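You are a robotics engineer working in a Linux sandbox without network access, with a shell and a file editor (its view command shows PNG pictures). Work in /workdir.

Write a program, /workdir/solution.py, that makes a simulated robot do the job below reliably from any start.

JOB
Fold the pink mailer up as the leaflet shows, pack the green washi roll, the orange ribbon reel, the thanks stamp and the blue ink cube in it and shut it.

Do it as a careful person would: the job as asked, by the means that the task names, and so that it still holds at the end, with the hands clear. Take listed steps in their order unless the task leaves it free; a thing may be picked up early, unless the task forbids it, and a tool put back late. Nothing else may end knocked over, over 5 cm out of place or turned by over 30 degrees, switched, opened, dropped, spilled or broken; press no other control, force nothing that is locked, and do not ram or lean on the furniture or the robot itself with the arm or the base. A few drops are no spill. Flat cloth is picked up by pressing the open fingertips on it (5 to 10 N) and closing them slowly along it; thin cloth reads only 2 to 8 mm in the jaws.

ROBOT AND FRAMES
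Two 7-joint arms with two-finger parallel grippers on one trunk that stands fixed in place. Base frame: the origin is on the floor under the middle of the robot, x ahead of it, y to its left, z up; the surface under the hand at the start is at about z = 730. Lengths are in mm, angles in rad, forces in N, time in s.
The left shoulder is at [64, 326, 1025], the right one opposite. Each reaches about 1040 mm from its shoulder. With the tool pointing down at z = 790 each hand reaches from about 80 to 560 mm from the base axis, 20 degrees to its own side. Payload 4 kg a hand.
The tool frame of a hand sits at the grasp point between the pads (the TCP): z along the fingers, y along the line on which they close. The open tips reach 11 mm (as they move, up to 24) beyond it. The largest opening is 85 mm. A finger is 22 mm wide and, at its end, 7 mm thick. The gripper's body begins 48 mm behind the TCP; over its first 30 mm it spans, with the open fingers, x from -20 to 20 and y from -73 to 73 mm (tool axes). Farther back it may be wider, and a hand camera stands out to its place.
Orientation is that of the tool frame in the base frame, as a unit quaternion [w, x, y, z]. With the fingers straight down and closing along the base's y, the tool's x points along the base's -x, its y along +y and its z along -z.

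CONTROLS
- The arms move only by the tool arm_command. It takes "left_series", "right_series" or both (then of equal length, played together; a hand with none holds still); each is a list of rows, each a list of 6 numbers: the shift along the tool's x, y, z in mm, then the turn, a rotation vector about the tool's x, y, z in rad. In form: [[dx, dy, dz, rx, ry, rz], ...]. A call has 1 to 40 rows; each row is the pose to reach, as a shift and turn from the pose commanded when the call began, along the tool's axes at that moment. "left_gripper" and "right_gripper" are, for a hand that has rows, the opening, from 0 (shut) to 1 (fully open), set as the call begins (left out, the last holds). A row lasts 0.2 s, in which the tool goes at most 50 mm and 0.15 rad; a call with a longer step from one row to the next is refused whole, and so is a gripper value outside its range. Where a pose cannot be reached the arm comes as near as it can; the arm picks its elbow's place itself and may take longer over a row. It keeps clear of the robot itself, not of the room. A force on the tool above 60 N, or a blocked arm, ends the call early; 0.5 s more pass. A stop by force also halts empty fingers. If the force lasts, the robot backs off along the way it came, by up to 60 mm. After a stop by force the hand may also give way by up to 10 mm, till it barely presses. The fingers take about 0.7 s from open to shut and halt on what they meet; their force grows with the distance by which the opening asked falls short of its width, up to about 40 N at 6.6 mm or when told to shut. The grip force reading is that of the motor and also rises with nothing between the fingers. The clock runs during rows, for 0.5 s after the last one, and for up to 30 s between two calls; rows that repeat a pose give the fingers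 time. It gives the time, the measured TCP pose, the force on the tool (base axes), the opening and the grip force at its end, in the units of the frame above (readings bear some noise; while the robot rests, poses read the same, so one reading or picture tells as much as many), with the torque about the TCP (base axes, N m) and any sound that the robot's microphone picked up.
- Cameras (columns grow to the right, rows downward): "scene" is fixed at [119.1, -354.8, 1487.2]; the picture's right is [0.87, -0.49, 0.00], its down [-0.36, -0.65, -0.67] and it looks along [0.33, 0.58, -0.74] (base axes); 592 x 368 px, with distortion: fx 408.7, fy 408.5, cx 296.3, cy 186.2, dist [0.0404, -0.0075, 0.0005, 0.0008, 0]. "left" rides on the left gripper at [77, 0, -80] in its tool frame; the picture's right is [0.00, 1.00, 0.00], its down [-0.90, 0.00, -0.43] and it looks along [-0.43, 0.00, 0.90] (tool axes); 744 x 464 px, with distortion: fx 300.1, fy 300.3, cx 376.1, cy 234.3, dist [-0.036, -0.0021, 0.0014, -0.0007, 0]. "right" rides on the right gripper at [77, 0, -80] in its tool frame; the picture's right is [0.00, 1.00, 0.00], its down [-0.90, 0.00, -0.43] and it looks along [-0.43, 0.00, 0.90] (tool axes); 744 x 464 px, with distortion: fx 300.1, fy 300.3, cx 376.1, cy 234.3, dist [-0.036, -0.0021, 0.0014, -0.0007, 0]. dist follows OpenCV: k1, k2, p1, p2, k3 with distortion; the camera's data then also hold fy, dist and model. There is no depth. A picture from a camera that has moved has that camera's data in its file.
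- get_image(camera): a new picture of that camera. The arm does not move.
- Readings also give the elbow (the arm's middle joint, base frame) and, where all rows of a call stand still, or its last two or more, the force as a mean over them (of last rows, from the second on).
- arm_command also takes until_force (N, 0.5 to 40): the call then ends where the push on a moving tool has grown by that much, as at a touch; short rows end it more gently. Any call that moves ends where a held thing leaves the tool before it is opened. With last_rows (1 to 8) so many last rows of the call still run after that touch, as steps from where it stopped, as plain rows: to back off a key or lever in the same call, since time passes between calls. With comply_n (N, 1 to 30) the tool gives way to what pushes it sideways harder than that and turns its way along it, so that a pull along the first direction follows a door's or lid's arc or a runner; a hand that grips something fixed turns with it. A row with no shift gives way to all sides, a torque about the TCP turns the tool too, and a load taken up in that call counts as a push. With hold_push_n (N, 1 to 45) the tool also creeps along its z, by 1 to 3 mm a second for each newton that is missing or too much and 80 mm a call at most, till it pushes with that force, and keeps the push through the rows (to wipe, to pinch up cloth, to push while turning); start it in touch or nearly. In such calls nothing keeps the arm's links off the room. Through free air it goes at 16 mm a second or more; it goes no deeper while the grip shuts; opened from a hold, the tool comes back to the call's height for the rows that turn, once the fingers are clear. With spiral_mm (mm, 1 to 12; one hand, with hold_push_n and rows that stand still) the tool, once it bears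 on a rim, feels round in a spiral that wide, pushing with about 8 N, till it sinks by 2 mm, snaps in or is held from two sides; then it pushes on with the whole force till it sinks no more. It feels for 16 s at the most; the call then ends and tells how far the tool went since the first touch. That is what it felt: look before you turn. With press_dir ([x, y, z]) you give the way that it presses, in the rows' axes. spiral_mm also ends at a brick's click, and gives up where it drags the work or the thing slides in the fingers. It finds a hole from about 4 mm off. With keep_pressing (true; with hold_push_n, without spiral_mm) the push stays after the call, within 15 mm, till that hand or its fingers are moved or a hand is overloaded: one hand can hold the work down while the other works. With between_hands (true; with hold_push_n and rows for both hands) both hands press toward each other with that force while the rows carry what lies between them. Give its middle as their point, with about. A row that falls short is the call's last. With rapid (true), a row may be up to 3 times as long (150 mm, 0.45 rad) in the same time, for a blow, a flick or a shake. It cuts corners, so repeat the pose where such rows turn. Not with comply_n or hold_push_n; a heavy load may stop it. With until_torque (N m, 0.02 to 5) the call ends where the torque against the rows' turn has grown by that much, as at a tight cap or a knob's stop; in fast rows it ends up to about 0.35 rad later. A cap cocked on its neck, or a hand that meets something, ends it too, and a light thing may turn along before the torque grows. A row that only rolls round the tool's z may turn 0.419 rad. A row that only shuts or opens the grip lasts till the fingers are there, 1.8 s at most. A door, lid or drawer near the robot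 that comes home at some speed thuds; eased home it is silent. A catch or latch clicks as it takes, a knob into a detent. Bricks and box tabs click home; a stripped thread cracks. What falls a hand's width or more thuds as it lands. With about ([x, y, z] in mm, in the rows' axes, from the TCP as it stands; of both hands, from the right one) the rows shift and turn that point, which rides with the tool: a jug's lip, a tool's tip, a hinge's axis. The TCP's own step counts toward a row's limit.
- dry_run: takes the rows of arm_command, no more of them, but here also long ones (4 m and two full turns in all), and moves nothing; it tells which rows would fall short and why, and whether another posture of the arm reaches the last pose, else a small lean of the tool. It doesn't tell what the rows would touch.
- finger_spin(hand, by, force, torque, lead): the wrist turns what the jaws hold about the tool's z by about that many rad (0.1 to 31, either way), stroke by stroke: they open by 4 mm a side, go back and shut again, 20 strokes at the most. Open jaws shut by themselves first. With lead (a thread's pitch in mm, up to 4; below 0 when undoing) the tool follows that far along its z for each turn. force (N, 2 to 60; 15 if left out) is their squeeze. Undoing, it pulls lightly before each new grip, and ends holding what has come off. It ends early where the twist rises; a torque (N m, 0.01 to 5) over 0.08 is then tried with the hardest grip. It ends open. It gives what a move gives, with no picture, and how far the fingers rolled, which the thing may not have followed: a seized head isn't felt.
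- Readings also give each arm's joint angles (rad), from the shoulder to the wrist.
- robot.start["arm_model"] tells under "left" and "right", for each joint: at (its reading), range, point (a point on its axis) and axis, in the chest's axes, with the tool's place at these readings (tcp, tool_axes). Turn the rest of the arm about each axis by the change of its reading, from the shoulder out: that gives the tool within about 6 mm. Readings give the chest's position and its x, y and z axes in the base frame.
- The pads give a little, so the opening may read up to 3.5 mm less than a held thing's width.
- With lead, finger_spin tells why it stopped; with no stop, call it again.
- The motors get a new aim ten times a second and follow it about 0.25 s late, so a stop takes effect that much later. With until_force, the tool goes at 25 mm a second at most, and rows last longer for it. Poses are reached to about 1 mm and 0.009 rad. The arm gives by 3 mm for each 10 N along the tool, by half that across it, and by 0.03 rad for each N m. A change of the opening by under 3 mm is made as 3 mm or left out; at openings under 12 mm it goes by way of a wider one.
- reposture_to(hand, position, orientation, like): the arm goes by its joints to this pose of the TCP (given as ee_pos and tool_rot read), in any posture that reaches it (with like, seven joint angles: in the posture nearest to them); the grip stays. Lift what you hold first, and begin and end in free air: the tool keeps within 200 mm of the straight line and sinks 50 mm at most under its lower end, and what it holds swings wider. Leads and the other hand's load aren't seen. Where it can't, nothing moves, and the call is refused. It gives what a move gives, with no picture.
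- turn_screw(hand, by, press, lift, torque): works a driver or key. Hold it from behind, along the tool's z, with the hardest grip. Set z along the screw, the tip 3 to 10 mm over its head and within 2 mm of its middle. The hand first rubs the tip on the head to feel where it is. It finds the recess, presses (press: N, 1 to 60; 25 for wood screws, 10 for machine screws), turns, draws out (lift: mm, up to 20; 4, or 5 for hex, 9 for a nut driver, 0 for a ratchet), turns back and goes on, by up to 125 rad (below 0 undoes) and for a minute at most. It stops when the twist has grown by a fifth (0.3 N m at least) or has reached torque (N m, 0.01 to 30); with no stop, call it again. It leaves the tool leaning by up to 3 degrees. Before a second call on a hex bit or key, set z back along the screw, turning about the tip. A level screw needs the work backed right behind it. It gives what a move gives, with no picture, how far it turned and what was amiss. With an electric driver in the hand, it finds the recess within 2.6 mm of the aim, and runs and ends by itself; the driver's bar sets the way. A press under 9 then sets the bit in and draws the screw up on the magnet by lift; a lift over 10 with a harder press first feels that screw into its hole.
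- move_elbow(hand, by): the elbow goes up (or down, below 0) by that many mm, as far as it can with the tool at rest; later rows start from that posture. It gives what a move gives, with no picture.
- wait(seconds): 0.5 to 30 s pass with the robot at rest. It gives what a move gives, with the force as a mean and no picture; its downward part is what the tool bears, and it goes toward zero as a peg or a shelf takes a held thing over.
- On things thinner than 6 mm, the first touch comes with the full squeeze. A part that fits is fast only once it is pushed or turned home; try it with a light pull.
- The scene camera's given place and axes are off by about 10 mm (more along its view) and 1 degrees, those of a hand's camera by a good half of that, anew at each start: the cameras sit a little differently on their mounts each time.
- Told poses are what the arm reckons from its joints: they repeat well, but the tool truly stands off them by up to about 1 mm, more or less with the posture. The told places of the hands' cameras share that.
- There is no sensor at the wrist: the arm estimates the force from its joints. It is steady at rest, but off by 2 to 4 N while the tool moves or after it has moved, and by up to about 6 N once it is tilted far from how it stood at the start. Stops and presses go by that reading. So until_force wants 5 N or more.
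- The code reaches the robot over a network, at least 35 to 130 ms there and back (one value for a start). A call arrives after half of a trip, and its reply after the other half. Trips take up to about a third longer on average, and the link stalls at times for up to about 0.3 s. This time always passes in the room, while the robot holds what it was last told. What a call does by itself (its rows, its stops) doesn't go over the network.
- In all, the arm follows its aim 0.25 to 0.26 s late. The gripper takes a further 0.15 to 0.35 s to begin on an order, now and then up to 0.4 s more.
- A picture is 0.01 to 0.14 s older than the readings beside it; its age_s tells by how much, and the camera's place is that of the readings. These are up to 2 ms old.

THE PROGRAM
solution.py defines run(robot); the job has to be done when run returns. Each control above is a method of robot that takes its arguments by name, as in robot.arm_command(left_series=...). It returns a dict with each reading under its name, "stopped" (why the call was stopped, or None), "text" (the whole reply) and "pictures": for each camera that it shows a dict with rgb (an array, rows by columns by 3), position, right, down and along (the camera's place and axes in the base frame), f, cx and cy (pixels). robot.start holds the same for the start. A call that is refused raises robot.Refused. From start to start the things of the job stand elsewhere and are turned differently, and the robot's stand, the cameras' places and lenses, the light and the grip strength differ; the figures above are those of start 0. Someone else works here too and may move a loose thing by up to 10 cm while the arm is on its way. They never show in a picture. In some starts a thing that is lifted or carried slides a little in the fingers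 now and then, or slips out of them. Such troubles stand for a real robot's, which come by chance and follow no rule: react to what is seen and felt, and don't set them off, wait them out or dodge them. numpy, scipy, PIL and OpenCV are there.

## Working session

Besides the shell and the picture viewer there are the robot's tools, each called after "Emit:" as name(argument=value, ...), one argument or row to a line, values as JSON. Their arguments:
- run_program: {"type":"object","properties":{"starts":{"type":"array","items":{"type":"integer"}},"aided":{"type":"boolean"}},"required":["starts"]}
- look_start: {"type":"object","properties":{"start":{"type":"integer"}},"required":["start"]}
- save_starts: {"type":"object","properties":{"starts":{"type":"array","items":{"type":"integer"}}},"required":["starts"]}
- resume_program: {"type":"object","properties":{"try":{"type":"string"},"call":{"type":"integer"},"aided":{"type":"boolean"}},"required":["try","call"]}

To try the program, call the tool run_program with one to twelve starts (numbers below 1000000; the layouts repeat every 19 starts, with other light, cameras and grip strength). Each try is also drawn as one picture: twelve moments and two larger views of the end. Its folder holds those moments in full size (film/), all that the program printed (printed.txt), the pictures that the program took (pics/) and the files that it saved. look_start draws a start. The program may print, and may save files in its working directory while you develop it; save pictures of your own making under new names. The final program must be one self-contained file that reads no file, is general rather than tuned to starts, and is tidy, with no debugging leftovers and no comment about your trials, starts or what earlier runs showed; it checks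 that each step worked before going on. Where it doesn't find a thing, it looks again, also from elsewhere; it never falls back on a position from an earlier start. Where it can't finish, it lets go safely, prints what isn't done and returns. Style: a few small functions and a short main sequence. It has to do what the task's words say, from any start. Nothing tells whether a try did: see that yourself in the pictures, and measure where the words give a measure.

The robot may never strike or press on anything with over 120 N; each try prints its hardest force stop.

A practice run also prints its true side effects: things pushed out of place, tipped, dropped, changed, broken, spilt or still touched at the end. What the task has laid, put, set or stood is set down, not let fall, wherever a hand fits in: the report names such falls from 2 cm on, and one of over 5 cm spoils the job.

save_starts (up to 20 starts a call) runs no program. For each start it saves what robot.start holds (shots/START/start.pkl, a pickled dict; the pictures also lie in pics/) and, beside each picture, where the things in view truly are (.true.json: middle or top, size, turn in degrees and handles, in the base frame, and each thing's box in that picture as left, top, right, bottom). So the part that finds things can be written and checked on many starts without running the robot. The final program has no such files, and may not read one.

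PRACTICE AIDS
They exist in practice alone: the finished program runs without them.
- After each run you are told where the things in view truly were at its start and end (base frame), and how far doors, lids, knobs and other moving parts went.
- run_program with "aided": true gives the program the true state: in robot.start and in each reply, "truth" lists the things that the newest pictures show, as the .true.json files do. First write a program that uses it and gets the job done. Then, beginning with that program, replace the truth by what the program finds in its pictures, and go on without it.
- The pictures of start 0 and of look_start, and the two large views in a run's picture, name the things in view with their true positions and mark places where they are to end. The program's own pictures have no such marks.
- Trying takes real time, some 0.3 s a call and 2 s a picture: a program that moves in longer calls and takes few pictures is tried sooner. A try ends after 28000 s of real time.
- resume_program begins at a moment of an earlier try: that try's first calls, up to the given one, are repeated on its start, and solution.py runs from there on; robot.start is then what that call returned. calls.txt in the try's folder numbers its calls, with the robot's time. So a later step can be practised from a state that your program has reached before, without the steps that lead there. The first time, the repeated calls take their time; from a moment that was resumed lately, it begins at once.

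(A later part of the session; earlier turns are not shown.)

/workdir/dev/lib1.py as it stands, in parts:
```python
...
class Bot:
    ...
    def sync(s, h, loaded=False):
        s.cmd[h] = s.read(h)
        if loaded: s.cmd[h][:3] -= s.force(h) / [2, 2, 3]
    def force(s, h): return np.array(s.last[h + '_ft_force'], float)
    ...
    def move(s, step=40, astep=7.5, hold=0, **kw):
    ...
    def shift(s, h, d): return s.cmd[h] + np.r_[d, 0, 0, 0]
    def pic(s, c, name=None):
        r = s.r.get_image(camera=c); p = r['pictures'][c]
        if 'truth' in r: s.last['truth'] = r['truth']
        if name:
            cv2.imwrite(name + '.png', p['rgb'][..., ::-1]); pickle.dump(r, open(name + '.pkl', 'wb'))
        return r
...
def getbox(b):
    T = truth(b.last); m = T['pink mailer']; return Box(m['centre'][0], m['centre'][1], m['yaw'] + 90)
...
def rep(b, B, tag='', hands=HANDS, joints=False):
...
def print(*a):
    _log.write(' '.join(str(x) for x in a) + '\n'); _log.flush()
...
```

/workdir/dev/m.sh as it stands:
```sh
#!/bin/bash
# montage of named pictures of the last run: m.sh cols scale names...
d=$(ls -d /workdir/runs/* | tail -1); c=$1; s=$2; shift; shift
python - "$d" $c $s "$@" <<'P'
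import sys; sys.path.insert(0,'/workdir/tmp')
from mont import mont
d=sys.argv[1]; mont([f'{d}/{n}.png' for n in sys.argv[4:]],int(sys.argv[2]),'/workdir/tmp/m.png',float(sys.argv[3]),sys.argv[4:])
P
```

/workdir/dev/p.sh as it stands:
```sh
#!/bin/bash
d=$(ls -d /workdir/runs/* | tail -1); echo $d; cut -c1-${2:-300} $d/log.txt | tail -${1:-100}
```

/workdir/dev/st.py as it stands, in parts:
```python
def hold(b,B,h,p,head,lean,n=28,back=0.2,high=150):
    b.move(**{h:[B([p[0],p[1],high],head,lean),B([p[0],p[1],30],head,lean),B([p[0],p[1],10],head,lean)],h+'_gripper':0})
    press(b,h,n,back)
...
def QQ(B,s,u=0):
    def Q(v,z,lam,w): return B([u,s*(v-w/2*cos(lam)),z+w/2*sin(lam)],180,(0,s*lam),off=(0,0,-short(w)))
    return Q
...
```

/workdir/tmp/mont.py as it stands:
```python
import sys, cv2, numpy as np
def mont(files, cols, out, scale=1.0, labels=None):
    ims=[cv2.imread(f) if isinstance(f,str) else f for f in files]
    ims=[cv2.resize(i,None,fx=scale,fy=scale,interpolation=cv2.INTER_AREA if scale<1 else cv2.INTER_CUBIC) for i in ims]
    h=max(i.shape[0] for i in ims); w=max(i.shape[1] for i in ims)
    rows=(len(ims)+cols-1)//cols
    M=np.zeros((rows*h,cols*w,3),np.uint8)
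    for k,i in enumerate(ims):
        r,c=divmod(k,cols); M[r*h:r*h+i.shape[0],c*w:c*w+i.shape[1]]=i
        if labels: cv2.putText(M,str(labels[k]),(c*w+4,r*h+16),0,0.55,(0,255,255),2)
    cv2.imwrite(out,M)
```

Emit:
resume_program(
  try="runs/028_start0",
  call=68,
  aided=true,
)

```text
start 0: the program ran to its end; ended at 186 s after 17 calls; force stops 0; side effects: swap box right front ear is still touched; swap box right back ear is still touched; swap box left inner is still touched; swap box right dust is still touched; picture: runs/031_start0/film.png
truly, at the start (base frame, mm): pink mailer middle [412.0, 252.0, 731.0], turned -63.0 degrees; green washi roll middle [314.0, -5.0, 743.0], turned 75.0 degrees; pink mailer inside top [416.0, 254.0, 733.0], turned -63.0 degrees; orange ribbon reel middle [387.0, -114.0, 743.0], turned -125.0 degrees; thanks stamp middle [291.0, -88.0, 743.0], turned -99.0 degrees; blue ink cube middle [410.0, -31.0, 743.0], turned -111.0 degrees; pink mailer back wall middle [497.0, 296.0, 731.0], turned to -0.0 degrees (shut 90.0, open 0.0); teal t-shirt middle [588.0, -250.0, 763.0], its own corners (two of the hem, then the upper outer ends) [[509.0, -197.0, 732.0], [684.0, -177.0, 735.0], [655.0, -245.0, 731.0], [566.0, -253.0, 731.0]], the middle of its top edge [652.0, -267.0, 732.0], 18% lying open; pink mailer right back ear middle [553.0, 185.0, 731.0], turned to 0.0 degrees (shut 90.0, open 0.0); pink mailer lid middle [581.0, 338.0, 731.0], turned to -0.0 degrees (shut 90.0, open 0.0); pink mailer right outer wall middle [472.0, 136.0, 731.0], turned to 0.0 degrees (shut 90.0, open 0.0); pink mailer left back ear middle [439.0, 405.0, 731.0], turned to 0.0 degrees (shut 90.0, open 0.0); pink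 mailer left outer wall middle [353.0, 367.0, 731.0], turned to 0.0 degrees (shut 90.0, open 0.0); pink mailer front wall middle [328.0, 208.0, 731.0], turned to 0.0 degrees (shut 90.0, open 0.0); pink mailer right lid wing middle [632.0, 241.0, 731.0], turned to 0.0 degrees (shut 90.0, open 0.0); pink mailer right wall top middle [488.0, 105.0, 731.0], turned to 0.0 degrees (shut 90.0, open 0.0)
truly, at the end (base frame, mm): pink mailer middle [422.0, 309.0, 731.0], turned -85.0 degrees; green washi roll middle [314.0, -5.0, 743.0], turned 75.0 degrees; pink mailer inside top [426.0, 309.0, 733.0], turned -85.0 degrees; orange ribbon reel middle [387.0, -114.0, 743.0], turned -125.0 degrees; blue ink cube middle [410.0, -31.0, 743.0], turned -111.0 degrees; pink mailer left inner wall middle [415.0, 386.0, 779.0], turned to 129.5 degrees (shut 90.0, open 0.0); pink mailer left outer wall middle [413.0, 408.0, 763.0], turned to 87.9 degrees (shut 90.0, open 0.0); pink mailer left wall top middle [413.0, 409.0, 798.0], turned to 7.3 degrees (shut 90.0, open 0.0); pink mailer left front ear middle [379.0, 400.0, 761.0], turned to 89.5 degrees (shut 90.0, open 0.0); pink mailer right back ear middle [467.0, 216.0, 763.0], turned to 86.7 degrees (shut 90.0, open 0.0); pink mailer right front ear middle [396.0, 212.0, 761.0], turned to 91.3 degrees (shut 90.0, open 0.0); pink mailer right outer wall middle [434.0, 179.0, 732.0], turned to 0.1 degrees (shut 90.0, open 0.0); pink mailer right lid wing middle [497.0, 204.0, 858.0], turned to 0.1 degrees (shut 90.0, open 0.0); pink mailer right wall top middle [437.0, 144.0, 732.0], turned to -0.4 degrees (shut 90.0, open 0.0); pink mailer front wall middle [359.0, 303.0, 763.0], turned to 91.6 degrees (shut 90.0, open 0.0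); pink mailer back wall middle [487.0, 314.0, 763.0], turned to 88.4 degrees (shut 90.0, open 0.0)
truly, parts that move: pink mailer back wall turns from 90 (shut) to 0 (open) degrees: -0 at the start, -0 to 88.4 on the way, 88.4 at the end; pink mailer right back ear turns from 90 (shut) to 0 (open) degrees: 0 at the start, 0 to 86.7 on the way, 86.7 at the end; pink mailer lid turns from 90 (shut) to 0 (open) degrees: -0 at the start, -0 to -0 on the way, -0 at the end; pink mailer right outer wall turns from 90 (shut) to 0 (open) degrees: 0 at the start, 0 to 0.1 on the way, 0.1 at the end; pink mailer left back ear turns from 90 (shut) to 0 (open) degrees: 0 at the start, 0 to 89.4 on the way, 89.4 at the end; pink mailer left outer wall turns from 90 (shut) to 0 (open) degrees: 0 at the start, 0 to 87.9 on the way, 87.9 at the end; pink mailer front wall turns from 90 (shut) to 0 (open) degrees: 0 at the start, 0 to 91.6 on the way, 91.6 at the end; pink mailer right lid wing turns from 90 (shut) to 0 (open) degrees: 0 at the start, 0 to 0.6 on the way, 0.1 at the end
```

```bash
cd /workdir; dev/p.sh 60 220; dev/m.sh 2 0.8 crank wedge wedge_r wedge_l
```

```text
/workdir/runs/031_start0
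[start] t=165 l:(1,160,99) e(0,0,0) F(-0,-1,-2) w45 r:(7,-13,5) e(-1,-2,9) F(-3,-4,26) | box(0,0,1) y0 t0 F=66 B=59 LFe=71 LBe=69 RFe=74 RBe=70 Lo=45 Li=68 
[high] t=169 r:(-3,-114,105) e(0,0,0) F(-0,3,2) | box(-1,-2,1) y0 t0 
[over] t=170 r:(0,-108,66) e(-0,1,-0) F(-1,1,0) w85 | box(-1,-2,1) y0 t0 
[on] t=172 r:(2,-106,53) e(2,1,5) F(-1,0,9) w86 | box(-1,-2,1) y0 t0 RFe=76 
[o75] t=174 l:(-0,100,68) e(-0,1,-1) F(-1,-1,1) w46 r:(4,-104,52) e(2,1,4) F(-1,1,9) w86 | box(0,0,1) y0 t0 LFe=85 LBe=83 RBe=71 Lo=77 Lt=2 Li=73 
[w72] t=175 r:(2,-104,53) e(1,1,4) F(-2,1,6) w74 | box(0,0,1) y0 t0 RFe=77 Lo=72 Li=76 
[w58] t=177 r:(2,-100,53) e(2,1,4) F(-0,-1,5) w59 | box(0,0,1) y0 t0 LFe=87 LBe=85 RFe=83 RBe=77 
[w44] t=179 r:(2,-96,51) e(1,1,4) F(-1,-0,7) w42 | box(0,0,1) y0 t0 LFe=89 LBe=87 RFe=87 RBe=81 
[w32] t=180 r:(2,-92,49) e(2,1,6) F(-0,-2,9) w33 | box(0,0,1) y0 t0 LBe=88 RFe=90 RBe=86 
[o90] t=181 l:(-1,85,67) e(-1,1,0) F(-1,1,-1) w45 r:(2,-92,49) e(2,1,6) F(-0,-2,9) w33 | box(0,0,2) y0 t0 LFe=90 LBe=89 Lo=87 Li=73 
[f(100, 42, 35)] t=182 l:(0,81,53) e(0,0,0) F(-1,-0,-0) w45 | box(0,0,1) y0 t0 Lt=4 Li=95 
[f(100, 36, 25)] t=184 l:(-0,79,44) e(-0,-0,0) F(1,0,2) w45 | box(0,0,1) y0 t0 Lo=88 Lt=5 Li=110 
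[f(100, 32, 15)] t=185 l:(-0,78,35) e(-0,-0,0) F(-1,0,1) w45 | box(0,0,1) y0 t0 RFe=91 Lt=6 Li=120 
[f(100, 26, 3)] t=186 l:(-0,78,25) e(-0,0,0) F(-1,-1,2) w45 | box(0,0,1) y0 t0 RBe=87 Lt=7 Li=129 
```

View /workdir/tmp/m.png

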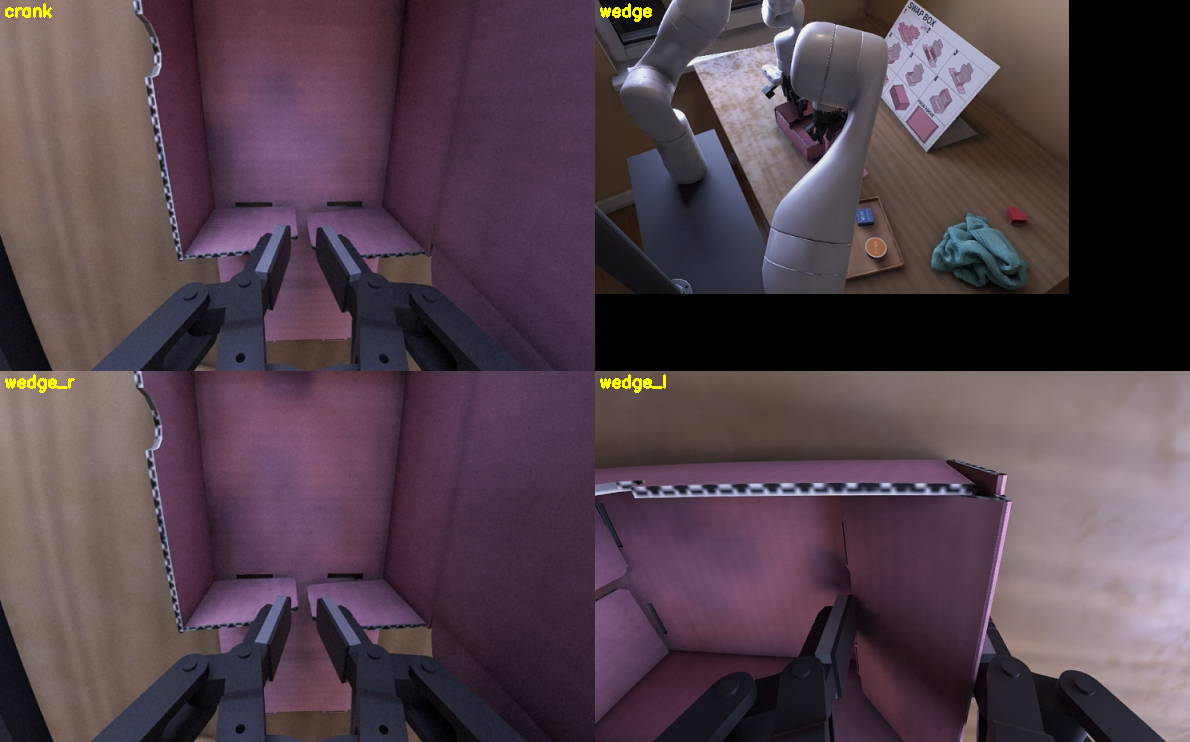

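```bash
cd /workdir; tail -4 runs/031_start0/calls.txt; cat >> dev/st.py <<'E'
def squeeze(b,s):
    h='left' if s>0 else 'right'; B=getbox(b); Q=QQ(B,s)
    for w in (32,22,15): b.move(**{h:Q(100,24,0,w),h+'_gripper':w/85},hold=2); rep(b,B,f'w{w}',[h])
    b.move(**{h:Q(99.5,24,0,10),h+'_gripper':0},hold=3); rep(b,B,'squeeze',[h]); b.pic(h,'squeeze')
    b.move(**{h:b.shift(h,-5*Z)},step=2); rep(b,B,'down',[h])
    b.move(**{h:b.cmd[h],h+'_gripper':.3},hold=3); rep(b,B,'open',[h]); b.pic(h,'open')
E
cat > dev/e1.py <<'E'
def run(robot):
    b=Bot(robot); B=getbox(b); b.sync('right',True); rep(b,B,'start')
    squeeze(b,1)
E
cat dev/lib1.py dev/st.py dev/e1.py > solution.py
```

```text
82 186.0 s arm_command
83 186.1 s get_image
84 186.2 s get_image
85 186.4 s get_image
```

Emit:
resume_program(
  try="runs/031_start0",
  call=85,
  aided=true,
)

```text
start 0: the program ran to its end; ended at 198 s after 8 calls; force stops 0; side effects: swap box right front ear is still touched; swap box right back ear is still touched; swap box left inner is still touched; swap box right dust is still touched; picture: runs/032_start0/film.png
truly, at the start (base frame, mm): pink mailer middle [412.0, 252.0, 731.0], turned -63.0 degrees; green washi roll middle [314.0, -5.0, 743.0], turned 75.0 degrees; pink mailer inside top [416.0, 254.0, 733.0], turned -63.0 degrees; orange ribbon reel middle [387.0, -114.0, 743.0], turned -125.0 degrees; thanks stamp middle [291.0, -88.0, 743.0], turned -99.0 degrees; blue ink cube middle [410.0, -31.0, 743.0], turned -111.0 degrees; pink mailer back wall middle [497.0, 296.0, 731.0], turned to -0.0 degrees (shut 90.0, open 0.0); teal t-shirt middle [588.0, -250.0, 763.0], its own corners (two of the hem, then the upper outer ends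) [[509.0, -197.0, 732.0], [684.0, -177.0, 735.0], [655.0, -245.0, 731.0], [566.0, -253.0, 731.0]], the middle of its top edge [652.0, -267.0, 732.0], 18% lying open; pink mailer right back ear middle [553.0, 185.0, 731.0], turned to 0.0 degrees (shut 90.0, open 0.0); pink mailer lid middle [581.0, 338.0, 731.0], turned to -0.0 degrees (shut 90.0, open 0.0); pink mailer right outer wall middle [472.0, 136.0, 731.0], turned to 0.0 degrees (shut 90.0, open 0.0); pink mailer left back ear middle [439.0, 405.0, 731.0], turned to 0.0 degrees (shut 90.0, open 0.0); pink mailer left outer wall middle [353.0, 367.0, 731.0], turned to 0.0 degrees (shut 90.0, open 0.0); pink mailer front wall middle [328.0, 208.0, 731.0], turned to 0.0 degrees (shut 90.0, open 0.0); pink mailer right lid wing middle [632.0, 241.0, 731.0], turned to 0.0 degrees (shut 90.0, open 0.0); pink mailer right wall top middle [488.0, 105.0, 731.0], turned to 0.0 degrees (shut 90.0, open 0.0)
truly, at the end (base frame, mm): pink mailer middle [422.0, 310.0, 731.0], turned -85.0 degrees; green washi roll middle [314.0, -5.0, 743.0], turned 75.0 degrees; pink mailer inside top [426.0, 311.0, 733.0], turned -85.0 degrees; orange ribbon reel middle [387.0, -114.0, 743.0], turned -125.0 degrees; blue ink cube middle [410.0, -31.0, 743.0], turned -111.0 degrees; pink mailer left inner wall middle [415.0, 396.0, 769.0], turned to 120.2 degrees (shut 90.0, open 0.0); pink mailer left outer wall middle [414.0, 408.0, 763.0], turned to 89.8 degrees (shut 90.0, open 0.0); pink mailer left wall top middle [414.0, 406.0, 797.0], turned to 46.2 degrees (shut 90.0, open 0.0); pink mailer left front ear middle [380.0, 402.0, 761.0], turned to 89.6 degrees (shut 90.0, open 0.0); pink mailer right back ear middle [467.0,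 217.0, 763.0], turned to 85.0 degrees (shut 90.0, open 0.0); pink mailer right front ear middle [396.0, 213.0, 761.0], turned to 89.5 degrees (shut 90.0, open 0.0); pink mailer right outer wall middle [434.0, 181.0, 732.0], turned to 0.4 degrees (shut 90.0, open 0.0); pink mailer right lid wing middle [497.0, 206.0, 858.0], turned to 0.1 degrees (shut 90.0, open 0.0); pink mailer right wall top middle [437.0, 146.0, 732.0], turned to -0.3 degrees (shut 90.0, open 0.0); pink mailer front wall middle [359.0, 305.0, 763.0], turned to 91.4 degrees (shut 90.0, open 0.0); pink mailer back wall middle [487.0, 316.0, 763.0], turned to 88.4 degrees (shut 90.0, open 0.0)
truly, parts that move: pink mailer back wall turns from 90 (shut) to 0 (open) degrees: -0 at the start, -0 to 88.4 on the way, 88.4 at the end; pink mailer right back ear turns from 90 (shut) to 0 (open) degrees: 0 at the start, 0 to 86.7 on the way, 85 at the end; pink mailer lid turns from 90 (shut) to 0 (open) degrees: -0 at the start, -0 to -0 on the way, -0 at the end; pink mailer right outer wall turns from 90 (shut) to 0 (open) degrees: 0 at the start, 0 to 0.4 on the way, 0.4 at the end; pink mailer left back ear turns from 90 (shut) to 0 (open) degrees: 0 at the start, 0 to 90.1 on the way, 89.6 at the end; pink mailer left outer wall turns from 90 (shut) to 0 (open) degrees: 0 at the start, 0 to 90.5 on the way, 89.8 at the end; pink mailer front wall turns from 90 (shut) to 0 (open) degrees: 0 at the start, 0 to 91.6 on the way, 91.4 at the end; pink mailer right lid wing turns from 90 (shut) to 0 (open) degrees: 0 at the start, 0 to 0.6 on the way, 0.1 at the end
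```

```bash
cd /workdir; dev/p.sh 60 220; dev/m.sh 2 0.8 squeeze open
```

```text
/workdir/runs/032_start0
[start] t=186 l:(-0,78,25) e(0,0,0) F(-1,-1,2) w45 r:(1,-91,49) e(-0,-0,3) F(-0,-1,9) w33 | box(0,0,1) y0 t0 F=92 B=88 LFe=90 LBe=89 RFe=91 RBe=87 Lo=88 Lt=7 Li=130 
[w32] t=188 l:(0,84,24) e(0,0,0) F(0,0,0) w32 | box(0,1,1) y0 t0 RFe=90 RBe=86 Lo=90 Li=140 
[w22] t=189 l:(0,89,24) e(0,-0,0) F(-1,-1,-1) w24 | box(1,2,1) y0 t0 RFe=90 RBe=85 Lt=20 Li=137 
[w15] t=192 l:(0,93,25) e(0,0,1) F(-0,2,-1) w17 | box(1,2,2) y0 t0 Lt=39 Li=129 
[squeeze] t=194 l:(-0,96,25) e(-0,2,0) F(-0,4,-1) w10 | box(0,2,2) y0 t0 Lt=54 Li=125 
[down] t=195 l:(-0,97,24) e(-0,2,5) F(-2,5,9) w9 | box(0,1,1) y0 t0 Lt=58 Li=122 
[open] t=198 l:(-0,96,24) e(0,0,0) F(-0,-1,0) w26 | box(0,1,1) y0 t0 Lt=46 Li=120 
```

View /workdir/tmp/m.png

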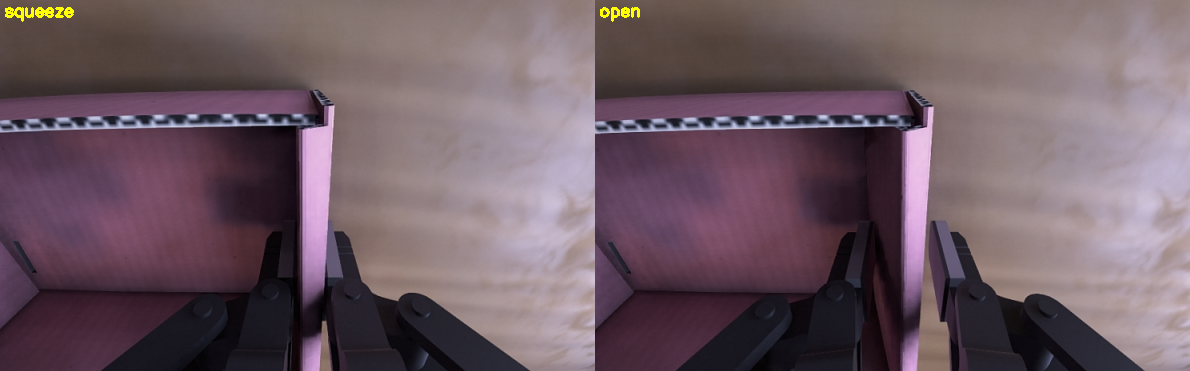

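```bash
cd /workdir; tail -3 runs/032_start0/calls.txt
cat > dev/e1.py <<'E'
def run(robot):
    b=Bot(robot); B=getbox(b); b.sync('right',True); rep(b,B,'start'); h='left'; Q=QQ(B,1)
    b.move(left=Q(99.5,30,0,10),left_gripper=0,hold=3); rep(b,B,'shut',[h])
    for k in range(7): b.move(left=b.shift(h,-4*Z),step=2); rep(b,B,'down',[h]); print(b.last['left_grasp_force'])
    b.pic(h,'squeeze')
    b.move(left=b.cmd[h],left_gripper=.3,hold=3); rep(b,B,'open',[h]); b.pic(h,'open')
E
cat dev/lib1.py dev/st.py dev/e1.py > solution.py
```

```text
91 195.3 s arm_command
92 197.7 s arm_command
93 197.9 s get_image
```

Emit:
resume_program(
  try="runs/031_start0",
  call=85,
  aided=true,
)

```text
start 0: the program ran to its end; ended at 200 s after 11 calls; force stops 0; side effects: swap box right front ear is still touched; swap box right back ear is still touched; swap box left inner is still touched; swap box right dust is still touched; picture: runs/033_start0/film.png
truly, at the start (base frame, mm): pink mailer middle [412.0, 252.0, 731.0], turned -63.0 degrees; green washi roll middle [314.0, -5.0, 743.0], turned 75.0 degrees; pink mailer inside top [416.0, 254.0, 733.0], turned -63.0 degrees; orange ribbon reel middle [387.0, -114.0, 743.0], turned -125.0 degrees; thanks stamp middle [291.0, -88.0, 743.0], turned -99.0 degrees; blue ink cube middle [410.0, -31.0, 743.0], turned -111.0 degrees; pink mailer back wall middle [497.0, 296.0, 731.0], turned to -0.0 degrees (shut 90.0, open 0.0); teal t-shirt middle [588.0, -250.0, 763.0], its own corners (two of the hem, then the upper outer ends) [[509.0, -197.0, 732.0], [684.0, -177.0, 735.0], [655.0, -245.0, 731.0], [566.0, -253.0, 731.0]], the middle of its top edge [652.0, -267.0, 732.0], 18% lying open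; pink mailer right back ear middle [553.0, 185.0, 731.0], turned to 0.0 degrees (shut 90.0, open 0.0); pink mailer lid middle [581.0, 338.0, 731.0], turned to -0.0 degrees (shut 90.0, open 0.0); pink mailer right outer wall middle [472.0, 136.0, 731.0], turned to 0.0 degrees (shut 90.0, open 0.0); pink mailer left back ear middle [439.0, 405.0, 731.0], turned to 0.0 degrees (shut 90.0, open 0.0); pink mailer left outer wall middle [353.0, 367.0, 731.0], turned to 0.0 degrees (shut 90.0, open 0.0); pink mailer front wall middle [328.0, 208.0, 731.0], turned to 0.0 degrees (shut 90.0, open 0.0); pink mailer right lid wing middle [632.0, 241.0, 731.0], turned to 0.0 degrees (shut 90.0, open 0.0); pink mailer right wall top middle [488.0, 105.0, 731.0], turned to 0.0 degrees (shut 90.0, open 0.0)
truly, at the end (base frame, mm): pink mailer middle [423.0, 317.0, 731.0], turned -85.0 degrees; green washi roll middle [314.0, -5.0, 743.0], turned 75.0 degrees; pink mailer inside top [427.0, 317.0, 733.0], turned -85.0 degrees; orange ribbon reel middle [387.0, -114.0, 743.0], turned -125.0 degrees; blue ink cube middle [410.0, -31.0, 743.0], turned -111.0 degrees; pink mailer left inner wall middle [415.0, 403.0, 769.0], turned to 117.5 degrees (shut 90.0, open 0.0); pink mailer left outer wall middle [414.0, 415.0, 763.0], turned to 89.8 degrees (shut 90.0, open 0.0); pink mailer left wall top middle [414.0, 412.0, 797.0], turned to 50.3 degrees (shut 90.0, open 0.0); pink mailer left front ear middle [380.0, 408.0, 761.0], turned to 89.6 degrees (shut 90.0, open 0.0); pink mailer right front ear middle [398.0, 216.0, 761.0], turned to 83.3 degrees (shut 90.0, open 0.0); pink mailer right back ear middle [469.0, 220.0, 762.0], turned to 78.1 degrees (shut 90.0, open 0.0);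 pink mailer right outer wall middle [435.0, 187.0, 732.0], turned to 0.3 degrees (shut 90.0, open 0.0); pink mailer right lid wing middle [497.0, 213.0, 858.0], turned to -0.6 degrees (shut 90.0, open 0.0); pink mailer right wall top middle [439.0, 153.0, 732.0], turned to -0.3 degrees (shut 90.0, open 0.0); pink mailer front wall middle [360.0, 311.0, 763.0], turned to 91.4 degrees (shut 90.0, open 0.0); pink mailer back wall middle [488.0, 323.0, 763.0], turned to 88.4 degrees (shut 90.0, open 0.0)
truly, parts that move: pink mailer back wall turns from 90 (shut) to 0 (open) degrees: -0 at the start, -0 to 88.4 on the way, 88.4 at the end; pink mailer right back ear turns from 90 (shut) to 0 (open) degrees: 0 at the start, 0 to 86.7 on the way, 78.1 at the end; pink mailer lid turns from 90 (shut) to 0 (open) degrees: -0 at the start, -0 to -0 on the way, -0 at the end; pink mailer right outer wall turns from 90 (shut) to 0 (open) degrees: 0 at the start, 0 to 0.3 on the way, 0.3 at the end; pink mailer left back ear turns from 90 (shut) to 0 (open) degrees: 0 at the start, 0 to 0 on the way, 0 at the end; pink mailer left outer wall turns from 90 (shut) to 0 (open) degrees: 0 at the start, 0 to 90.6 on the way, 89.8 at the end; pink mailer front wall turns from 90 (shut) to 0 (open) degrees: 0 at the start, 0 to 91.6 on the way, 91.4 at the end; pink mailer right lid wing turns from 90 (shut) to 0 (open) degrees: 0 at the start, -0.6 to 0.1 on the way, -0.6 at the end
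```

```bash
cd /workdir; dev/p.sh 60 220
```

```text
/workdir/runs/033_start0
[start] t=186 l:(-0,78,25) e(0,0,0) F(-1,-1,2) w45 r:(1,-91,49) e(-0,-0,3) F(-0,-1,9) w33 | box(0,0,1) y0 t0 F=92 B=88 LFe=90 RFe=91 RBe=87 Lo=88 Lt=7 Li=130 
[shut] t=189 l:(1,98,31) e(1,4,1) F(1,5,0) w17 | box(2,8,1) y0 t0 LFe=90 RFe=83 RBe=78 Lo=91 Lt=30 Li=134 
[down] t=190 l:(0,99,30) e(0,5,4) F(-1,6,11) w14 | box(2,7,1) y0 t0 Lt=40 Li=130 
25.0
[down] t=192 l:(1,102,28) e(1,7,6) F(-3,8,15) w9 | box(2,7,1) y0 t0 RFe=83 Lt=55 Li=124 
31.0
[down] t=192 l:(1,102,28) e(1,7,10) F(-5,8,25) w9 | box(2,7,1) y0 t0 Lt=58 Li=122 
30.7
[down] t=194 l:(1,102,28) e(1,7,14) F(-7,8,35) w9 | box(2,7,1) y0 t0 Lt=59 Li=121 
31.2
[down] t=194 l:(1,102,27) e(1,7,17) F(-9,7,44) w9 | box(2,7,1) y0 t0 Lt=60 Li=120 
31.3
[down] t=196 l:(1,102,24) e(1,7,18) F(-7,8,44) w9 | box(2,7,1) y0 t0 Li=119 
31.2
[down] t=197 l:(2,102,20) e(2,7,18) F(-6,9,45) w9 | box(2,7,1) y0 t0 RBe=78 Lt=61 
31.6
[open] t=200 l:(2,102,20) e(0,0,0) F(0,-0,0) w26 | box(2,8,1) y0 t0 LFe=90 Lo=90 Lt=50 Li=118 
```

```bash
cd /workdir
cat > dev/e1.py <<'E'
def run(robot):
    b=Bot(robot); B=getbox(b); b.sync('right',True); rep(b,B,'start'); h='left'; Q=QQ(B,1)
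    P=lambda u,v,z,lam:B([u,v,z],180,(-lam,0))
    b.move(left=P(10,84,24,10),left_gripper=32/85,hold=1); rep(b,B,'w32',[h])
    b.move(left=P(20,89,24,20),left_gripper=22/85,hold=1); rep(b,B,'w22',[h])
    b.move(left=P(30,93,20,29),left_gripper=14/85,hold=1); rep(b,B,'w14',[h],joints=True)
    b.move(left=P(30,95,20,29),left_gripper=0,hold=3); rep(b,B,'shut',[h])
    b.move(left=P(30,95,20,29),left_gripper=11/85,hold=3); rep(b,B,'w11',[h])
    for k in range(7):
        b.move(left=b.shift(h,-4*Z),step=2); rep(b,B,'down',[h])
        if b.force(h)[2]>42: break
    b.pic(h,'squeeze')
    b.move(left=b.shift(h,15*Z),left_gripper=.3,hold=3); rep(b,B,'open',[h]); b.pic(h,'open')
E
cat dev/lib1.py dev/st.py dev/e1.py > solution.py
```

```text
(no output)
```

Emit:
resume_program(
  try="runs/031_start0",
  call=85,
  aided=true,
)

```text
start 0: the program ran to its end; ended at 204 s after 15 calls; force stops 0; side effects: swap box right back ear is still touched; swap box left roll is still touched; swap box left inner is still touched; swap box right front ear is still touched; swap box right dust is still touched; picture: runs/034_start0/film.png
truly, at the start (base frame, mm): pink mailer middle [412.0, 252.0, 731.0], turned -63.0 degrees; green washi roll middle [314.0, -5.0, 743.0], turned 75.0 degrees; pink mailer inside top [416.0, 254.0, 733.0], turned -63.0 degrees; orange ribbon reel middle [387.0, -114.0, 743.0], turned -125.0 degrees; thanks stamp middle [291.0, -88.0, 743.0], turned -99.0 degrees; blue ink cube middle [410.0, -31.0, 743.0], turned -111.0 degrees; pink mailer back wall middle [497.0, 296.0, 731.0], turned to -0.0 degrees (shut 90.0, open 0.0); teal t-shirt middle [588.0, -250.0, 763.0], its own corners (two of the hem, then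 the upper outer ends) [[509.0, -197.0, 732.0], [684.0, -177.0, 735.0], [655.0, -245.0, 731.0], [566.0, -253.0, 731.0]], the middle of its top edge [652.0, -267.0, 732.0], 18% lying open; pink mailer right back ear middle [553.0, 185.0, 731.0], turned to 0.0 degrees (shut 90.0, open 0.0); pink mailer lid middle [581.0, 338.0, 731.0], turned to -0.0 degrees (shut 90.0, open 0.0); pink mailer right outer wall middle [472.0, 136.0, 731.0], turned to 0.0 degrees (shut 90.0, open 0.0); pink mailer left back ear middle [439.0, 405.0, 731.0], turned to 0.0 degrees (shut 90.0, open 0.0); pink mailer left outer wall middle [353.0, 367.0, 731.0], turned to 0.0 degrees (shut 90.0, open 0.0); pink mailer front wall middle [328.0, 208.0, 731.0], turned to 0.0 degrees (shut 90.0, open 0.0); pink mailer right lid wing middle [632.0, 241.0, 731.0], turned to 0.0 degrees (shut 90.0, open 0.0); pink mailer right wall top middle [488.0, 105.0, 731.0], turned to 0.0 degrees (shut 90.0, open 0.0)
truly, at the end (base frame, mm): pink mailer middle [433.0, 310.0, 731.0], turned -88.0 degrees; green washi roll middle [314.0, -5.0, 743.0], turned 75.0 degrees; pink mailer inside top [437.0, 310.0, 733.0], turned -88.0 degrees; orange ribbon reel middle [387.0, -114.0, 743.0], turned -125.0 degrees; blue ink cube middle [410.0, -31.0, 743.0], turned -111.0 degrees; pink mailer left outer wall middle [431.0, 409.0, 763.0], turned to 89.8 degrees (shut 90.0, open 0.0); pink mailer left inner wall middle [431.0, 397.0, 769.0], turned to 117.8 degrees (shut 90.0, open 0.0); pink mailer left front ear middle [396.0, 404.0, 761.0], turned to 89.6 degrees (shut 90.0, open 0.0); pink mailer left wall top middle [431.0, 406.0, 797.0], turned to 49.9 degrees (shut 90.0, open 0.0); pink mailer right front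 ear middle [401.0, 213.0, 761.0], turned to 87.6 degrees (shut 90.0, open 0.0); pink mailer right back ear middle [472.0, 212.0, 762.0], turned to 81.0 degrees (shut 90.0, open 0.0); pink mailer right outer wall middle [437.0, 180.0, 732.0], turned to 0.2 degrees (shut 90.0, open 0.0); pink mailer right lid wing middle [498.0, 201.0, 858.0], turned to -1.6 degrees (shut 90.0, open 0.0); pink mailer right wall top middle [438.0, 145.0, 732.0], turned to -0.3 degrees (shut 90.0, open 0.0); pink mailer front wall middle [370.0, 309.0, 763.0], turned to 91.4 degrees (shut 90.0, open 0.0); pink mailer back wall middle [498.0, 312.0, 763.0], turned to 89.0 degrees (shut 90.0, open 0.0)
truly, parts that move: pink mailer back wall turns from 90 (shut) to 0 (open) degrees: -0 at the start, -0 to 89 on the way, 89 at the end; pink mailer right back ear turns from 90 (shut) to 0 (open) degrees: 0 at the start, 0 to 86.7 on the way, 81 at the end; pink mailer lid turns from 90 (shut) to 0 (open) degrees: -0 at the start, -0 to -0 on the way, -0 at the end; pink mailer right outer wall turns from 90 (shut) to 0 (open) degrees: 0 at the start, 0 to 0.2 on the way, 0.2 at the end; pink mailer left back ear turns from 90 (shut) to 0 (open) degrees: 0 at the start, 0 to 0 on the way, 0 at the end; pink mailer left outer wall turns from 90 (shut) to 0 (open) degrees: 0 at the start, 0 to 90.5 on the way, 89.8 at the end; pink mailer front wall turns from 90 (shut) to 0 (open) degrees: 0 at the start, 0 to 91.6 on the way, 91.4 at the end; pink mailer right lid wing turns from 90 (shut) to 0 (open) degrees: 0 at the start, -1.7 to 0.1 on the way, -1.6 at the end
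```

```bash
cd /workdir; dev/p.sh 60 220
```

```text
/workdir/runs/034_start0
[start] t=186 l:(-0,78,25) e(0,0,0) F(-1,-1,2) w45 r:(1,-91,49) e(-0,-0,3) F(-0,-1,9) w33 | box(0,0,1) y0 t0 F=92 B=88 LFe=90 RFe=91 RBe=87 Lo=88 Lt=7 Li=130 
[w32] t=188 l:(10,84,25) e(-0,-0,1) F(1,-0,-1) w32 | box(3,-0,2) y-1 t0 RFe=90 Lo=90 Lt=8 Li=140 
[w22] t=190 l:(19,89,25) e(-1,0,1) F(-2,-2,2) w24 | box(7,1,1) y-3 t0 RFe=88 RBe=85 Lt=23 Li=136 Rw=-2 
  TEXT ['left hand out of reach, approached as far as the arm can: row 2 (row 2: joint 4 at its end (1 is at the shoulder); short by 5.0 mm and 0.07 rad)']
STOPPED None
[w14] t=191 l:(24,93,24) e(-1,1,1) F(-2,1,3) w18 q[ 0.2  0.7  0.7  2.5 -2.2  0.6 -0.8] | box(10,2,1) y-4 t0 LFe=90 RFe=86 RBe=81 Lt=37 Li=131 
  TEXT ['left hand out of reach, approached as far as the arm can: row 1 (row 1: joint 4 at its end (1 is at the shoulder); short by 5.0 mm and 0.07 rad)']
STOPPED None
[shut] t=193 l:(24,95,23) e(-1,3,1) F(-1,5,3) w11 | box(10,1,1) y-4 t0 Lt=52 Li=126 
  TEXT ['left hand out of reach, approached as far as the arm can: row 1 (row 1: joint 4 at its end (1 is at the shoulder); short by 5.0 mm and 0.07 rad)']
STOPPED None
[w11] t=194 l:(26,93,22) e(-0,2,-0) F(-0,4,-0) w14 | box(11,0,2) y-4 t0 RFe=87 Lt=47 Li=126 
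[down] t=195 l:(26,93,22) e(-0,3,4) F(-2,4,8) w13 | box(11,0,1) y-4 t0 Lt=51 Li=124 
[down] t=197 l:(27,93,18) e(0,3,4) F(0,4,7) w13 | box(11,0,1) y-4 t0 Lt=54 Li=122 
[down] t=198 l:(28,93,14) e(1,3,4) F(-1,5,7) w13 | box(11,0,1) y-4 t0 
[down] t=199 l:(28,94,10) e(1,3,3) F(0,3,6) w12 | box(11,0,1) y-4 t0 Lt=56 
[down] t=200 l:(28,94,8) e(1,3,6) F(-1,3,15) w12 | box(11,0,1) y-4 t0 Lt=57 Li=121 
[down] t=201 l:(28,94,8) e(1,3,10) F(-2,3,22) w12 | box(11,0,1) y-4 t0 Lt=58 
[down] t=202 l:(28,94,8) e(1,4,13) F(-5,2,32) w12 | box(11,0,1) y-4 t0 Lt=60 Li=118 
[open] t=204 l:(26,91,10) e(0,0,0) F(1,-2,1) w26 | box(11,0,1) y-3 t0 
```

```bash
cd /workdir; cat > dev/e1.py <<'E'
def run(robot):
    b=Bot(robot); B=getbox(b); b.sync('right',True); rep(b,B,'start'); h='left'; Q=QQ(B,1)
    P=lambda u,v,z,lam:B([u,v,z],180,(-lam,0))
    b.move(left=P(0,84,24,0),left_gripper=32/85,hold=1); rep(b,B,'w32',[h])
    b.move(left=P(0,89,24,0),left_gripper=22/85,hold=1); rep(b,B,'w22',[h])
    b.move(left=P(0,93,24,0),left_gripper=14/85,hold=1); rep(b,B,'w14',[h])
    b.move(left=P(0,95,24,0),left_gripper=0,hold=2); rep(b,B,'shut',[h])
    b.move(left=b.shift('left',[75,-20,0]),right=b.shift('right',[75,-20,0]),step=15); B=getbox(b); rep(b,B,'moved',joints=True)
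    b.move(left=P(0,88,24,0),left_gripper=26/85,hold=2); rep(b,B,'w26',[h])
    b.move(left=P(25,88,28,38)); rep(b,B,'leaned',[h],joints=True); B=getbox(b)
    b.move(left=P(25,93,28,38),left_gripper=13/85,hold=2); rep(b,B,'w13',[h])
    for k in range(9):
        b.move(left=b.shift(h,-4*Z),step=2); rep(b,B,'down',[h])
        if b.force(h)[2]>42: break
    b.pic(h,'squeeze')
    b.move(left=b.shift(h,25*Z),left_gripper=.3,hold=3); rep(b,B,'open',[h]); b.pic(h,'open')
E
cat dev/lib1.py dev/st.py dev/e1.py > solution.py
```

```text
(no output)
```

Emit:
resume_program(
  try="runs/031_start0",
  call=85,
  aided=true,
)

```text
start 0: the program ran to its end; ended at 212 s after 20 calls; force stops 0; side effects: swap box right front ear is still touched; swap box right back ear is still touched; swap box left roll is still touched; swap box left inner is still touched; picture: runs/035_start0/film.png
truly, at the start (base frame, mm): pink mailer middle [412.0, 252.0, 731.0], turned -63.0 degrees; green washi roll middle [314.0, -5.0, 743.0], turned 75.0 degrees; pink mailer inside top [416.0, 254.0, 733.0], turned -63.0 degrees; orange ribbon reel middle [387.0, -114.0, 743.0], turned -125.0 degrees; thanks stamp middle [291.0, -88.0, 743.0], turned -99.0 degrees; blue ink cube middle [410.0, -31.0, 743.0], turned -111.0 degrees; pink mailer back wall middle [497.0, 296.0, 731.0], turned to -0.0 degrees (shut 90.0, open 0.0); teal t-shirt middle [588.0, -250.0, 763.0], its own corners (two of the hem, then the upper outer ends) [[509.0, -197.0, 732.0], [684.0, -177.0, 735.0], [655.0, -245.0, 731.0], [566.0, -253.0, 731.0]], the middle of its top edge [652.0, -267.0, 732.0], 18% lying open; pink mailer right back ear middle [553.0, 185.0, 731.0], turned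 to 0.0 degrees (shut 90.0, open 0.0); pink mailer lid middle [581.0, 338.0, 731.0], turned to -0.0 degrees (shut 90.0, open 0.0); pink mailer right outer wall middle [472.0, 136.0, 731.0], turned to 0.0 degrees (shut 90.0, open 0.0); pink mailer left back ear middle [439.0, 405.0, 731.0], turned to 0.0 degrees (shut 90.0, open 0.0); pink mailer left outer wall middle [353.0, 367.0, 731.0], turned to 0.0 degrees (shut 90.0, open 0.0); pink mailer front wall middle [328.0, 208.0, 731.0], turned to 0.0 degrees (shut 90.0, open 0.0); pink mailer right lid wing middle [632.0, 241.0, 731.0], turned to 0.0 degrees (shut 90.0, open 0.0); pink mailer right wall top middle [488.0, 105.0, 731.0], turned to 0.0 degrees (shut 90.0, open 0.0)
truly, at the end (base frame, mm): pink mailer middle [503.0, 289.0, 731.0], turned -88.0 degrees; green washi roll middle [314.0, -5.0, 743.0], turned 75.0 degrees; pink mailer inside top [507.0, 289.0, 733.0], turned -88.0 degrees; orange ribbon reel middle [387.0, -114.0, 743.0], turned -125.0 degrees; blue ink cube middle [410.0, -31.0, 743.0], turned -111.0 degrees; pink mailer left inner wall middle [500.0, 374.0, 768.0], turned to 108.3 degrees (shut 90.0, open 0.0); pink mailer left outer wall middle [499.0, 387.0, 763.0], turned to 89.2 degrees (shut 90.0, open 0.0); pink mailer left front ear middle [464.0, 382.0, 762.0], turned to 89.5 degrees (shut 90.0, open 0.0); pink mailer right back ear middle [544.0, 193.0, 763.0], turned to 85.4 degrees (shut 90.0, open 0.0); pink mailer right front ear middle [472.0, 192.0, 762.0], turned to 89.3 degrees (shut 90.0, open 0.0); pink mailer right outer wall middle [508.0, 159.0, 732.0], turned to 0.4 degrees (shut 90.0, open 0.0); pink mailer right lid wing middle [573.0, 181.0, 858.0], turned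 to -1.5 degrees (shut 90.0, open 0.0); pink mailer right wall top middle [509.0, 124.0, 732.0], turned to -0.3 degrees (shut 90.0, open 0.0); pink mailer back wall middle [569.0, 291.0, 763.0], turned to 86.3 degrees (shut 90.0, open 0.0); pink mailer front wall middle [439.0, 286.0, 763.0], turned to 90.3 degrees (shut 90.0, open 0.0); pink mailer lid middle [568.0, 291.0, 857.0], turned to 6.0 degrees (shut 90.0, open 0.0)
truly, parts that move: pink mailer back wall turns from 90 (shut) to 0 (open) degrees: -0 at the start, -0 to 88.5 on the way, 86.3 at the end; pink mailer right back ear turns from 90 (shut) to 0 (open) degrees: 0 at the start, 0 to 86.9 on the way, 85.4 at the end; pink mailer lid turns from 90 (shut) to 0 (open) degrees: -0 at the start, -0 to 6 on the way, 6 at the end; pink mailer right outer wall turns from 90 (shut) to 0 (open) degrees: 0 at the start, 0 to 0.5 on the way, 0.4 at the end; pink mailer left back ear turns from 90 (shut) to 0 (open) degrees: 0 at the start, 0 to 0 on the way, 0 at the end; pink mailer left outer wall turns from 90 (shut) to 0 (open) degrees: 0 at the start, 0 to 90.6 on the way, 89.2 at the end; pink mailer front wall turns from 90 (shut) to 0 (open) degrees: 0 at the start, 0 to 91.6 on the way, 90.3 at the end; pink mailer right lid wing turns from 90 (shut) to 0 (open) degrees: 0 at the start, -1.9 to 0.1 on the way, -1.5 at the end
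```

```bash
cd /workdir; dev/p.sh 60 220
```

```text
/workdir/runs/035_start0
[start] t=186 l:(-0,78,25) e(0,0,0) F(-1,-1,2) w45 r:(1,-91,49) e(-0,-0,3) F(-0,-1,9) w33 | box(0,0,1) y0 t0 F=92 B=88 LFe=90 RFe=91 RBe=87 Lo=88 Lt=7 Li=130 
[w32] t=188 l:(0,85,24) e(0,1,0) F(0,2,1) w33 | box(1,2,1) y0 t0 RFe=90 RBe=85 Lo=90 Li=140 
[w22] t=190 l:(0,90,24) e(0,1,-0) F(1,1,-1) w24 | box(0,2,2) y0 t0 Lt=22 Li=136 
[w14] t=191 l:(-1,92,24) e(-1,-1,0) F(-2,-1,-2) w18 | box(0,1,1) y0 t0 LFe=90 Lt=35 Li=132 
[shut] t=193 l:(-0,96,24) e(-0,1,-0) F(-1,2,-0) w10 | box(0,2,2) y0 t0 Lt=53 Li=125 
[moved] t=195 l:(-1,95,24) e(-1,-1,-0) F(-0,3,-0) w9 q[ 0.5  0.9  0.9  1.9 -0.9  0.9 -2.3] r:(1,-90,48) e(-1,-0,3) F(-4,-0,8) w33 q[ 0.7  1.1 -0.3  0.9  0.2  1.1  0.7] | box(0,0,2) y0 t0 RFe=92 RBe=87 Lt=57 Li=122 
[w26] t=196 l:(-1,87,24) e(-1,-1,0) F(-0,0,0) w26 | box(0,0,2) y0 t0 Lo=89 Lt=40 Li=117 
[leaned] t=199 l:(24,87,29) e(-1,-1,1) F(-1,-1,-0) w26 q[ 0.5  0.9  0.9  2.5 -2.5  1.  -0.8] | box(4,-0,1) y-2 t0 Lt=38 Li=121 Rw=-1 
[w13] t=201 l:(24,94,28) e(-1,1,0) F(-0,5,0) w11 | box(2,1,2) y-1 t0 RFe=90 RBe=86 Lo=91 Lt=50 Li=126 
  TEXT ['stopped in row 2 (left hand): the held thing left the tool; the commanded pose is now the measured one']
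STOPPED stopped in row 2 (left hand): the held thing left the tool; the commanded pose is now the measured one
[down] t=202 l:(25,92,27) e(0,-0,-0) F(1,-1,-0) w15 | box(2,1,1) y-1 t0 Lt=45 Rw=-2 
[down] t=203 l:(25,93,26) e(1,0,3) F(-1,0,5) w14 | box(2,1,1) y-1 t0 Lt=48 Li=125 
[down] t=204 l:(25,93,22) e(1,0,2) F(0,1,5) w14 | box(2,1,1) y-1 t0 Lt=50 Li=124 
[down] t=205 l:(25,93,20) e(1,0,4) F(1,0,10) w14 | box(2,1,1) y-1 t0 Lt=51 Li=123 
[down] t=206 l:(25,93,19) e(1,1,7) F(-0,0,17) w13 | box(2,1,1) y-1 t0 B=87 Lt=56 Li=119 
[down] t=207 l:(25,93,18) e(1,1,10) F(-1,-0,26) w14 | box(2,1,1) y-1 t0 F=91 Lo=90 Lt=64 Li=111 
[down] t=208 l:(25,93,17) e(0,1,13) F(-3,-1,33) w14 | box(2,1,1) y-1 t0 B=87 Lt=69 Li=107 
[down] t=209 l:(25,93,16) e(0,1,17) F(-4,-1,41) w14 | box(2,1,1) y-1 t0 RFe=89 Lt=70 Li=105 
[down] t=210 l:(25,93,16) e(0,1,21) F(-5,-2,50) w14 | box(2,1,1) y-1 t0 
[open] t=212 l:(24,91,19) e(0,0,0) F(2,-1,0) w26 | box(2,1,1) y-1 t0 lid=6 LFe=90 Li=108 
```

```bash
cd /workdir; tail -22 runs/035_start0/calls.txt | tr '\n' ';'; cat > dev/e1.py <<'E'
def run(robot):
    b=Bot(robot); B=getbox(b); b.sync('right',True); b.sync('left',True); rep(b,B,'start'); h='left'
    b.move(left=b.cmd[h],left_gripper=0,hold=4); rep(b,B,'shut',[h])
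    for k in range(3):
        b.move(left=b.shift(h,-3*Z),step=2); rep(b,B,'down',[h])
        if b.force(h)[2]>44: break
    b.move(left=b.cmd[h],left_gripper=12/85,hold=4); rep(b,B,'w12',[h])
    b.move(left=b.cmd[h],left_gripper=0,hold=4); rep(b,B,'shut',[h])
    b.pic(h,'squeeze')
    b.move(left=b.shift(h,22*Z),left_gripper=.3,hold=3); rep(b,B,'open',[h]); b.pic(h,'open')
E
cat dev/lib1.py dev/st.py dev/e1.py > solution.py
```

```text
84 186.2 s get_image;85 186.4 s get_image;86 188.0 s arm_command;87 190.3 s arm_command;88 191.4 s arm_command;89 193.1 s arm_command;90 194.9 s arm_command;91 196.2 s arm_command;92 198.8 s arm_command;93 200.9 s arm_command;94 202.2 s arm_command;95 203.2 s arm_command;96 204.2 s arm_command;97 205.3 s arm_command;98 206.3 s arm_command;99 207.3 s arm_command;100 208.3 s arm_command;101 209.4 s arm_command;102 210.4 s arm_command;103 210.5 s get_image;104 212.0 s arm_command;105 212.1 s get_image;
```

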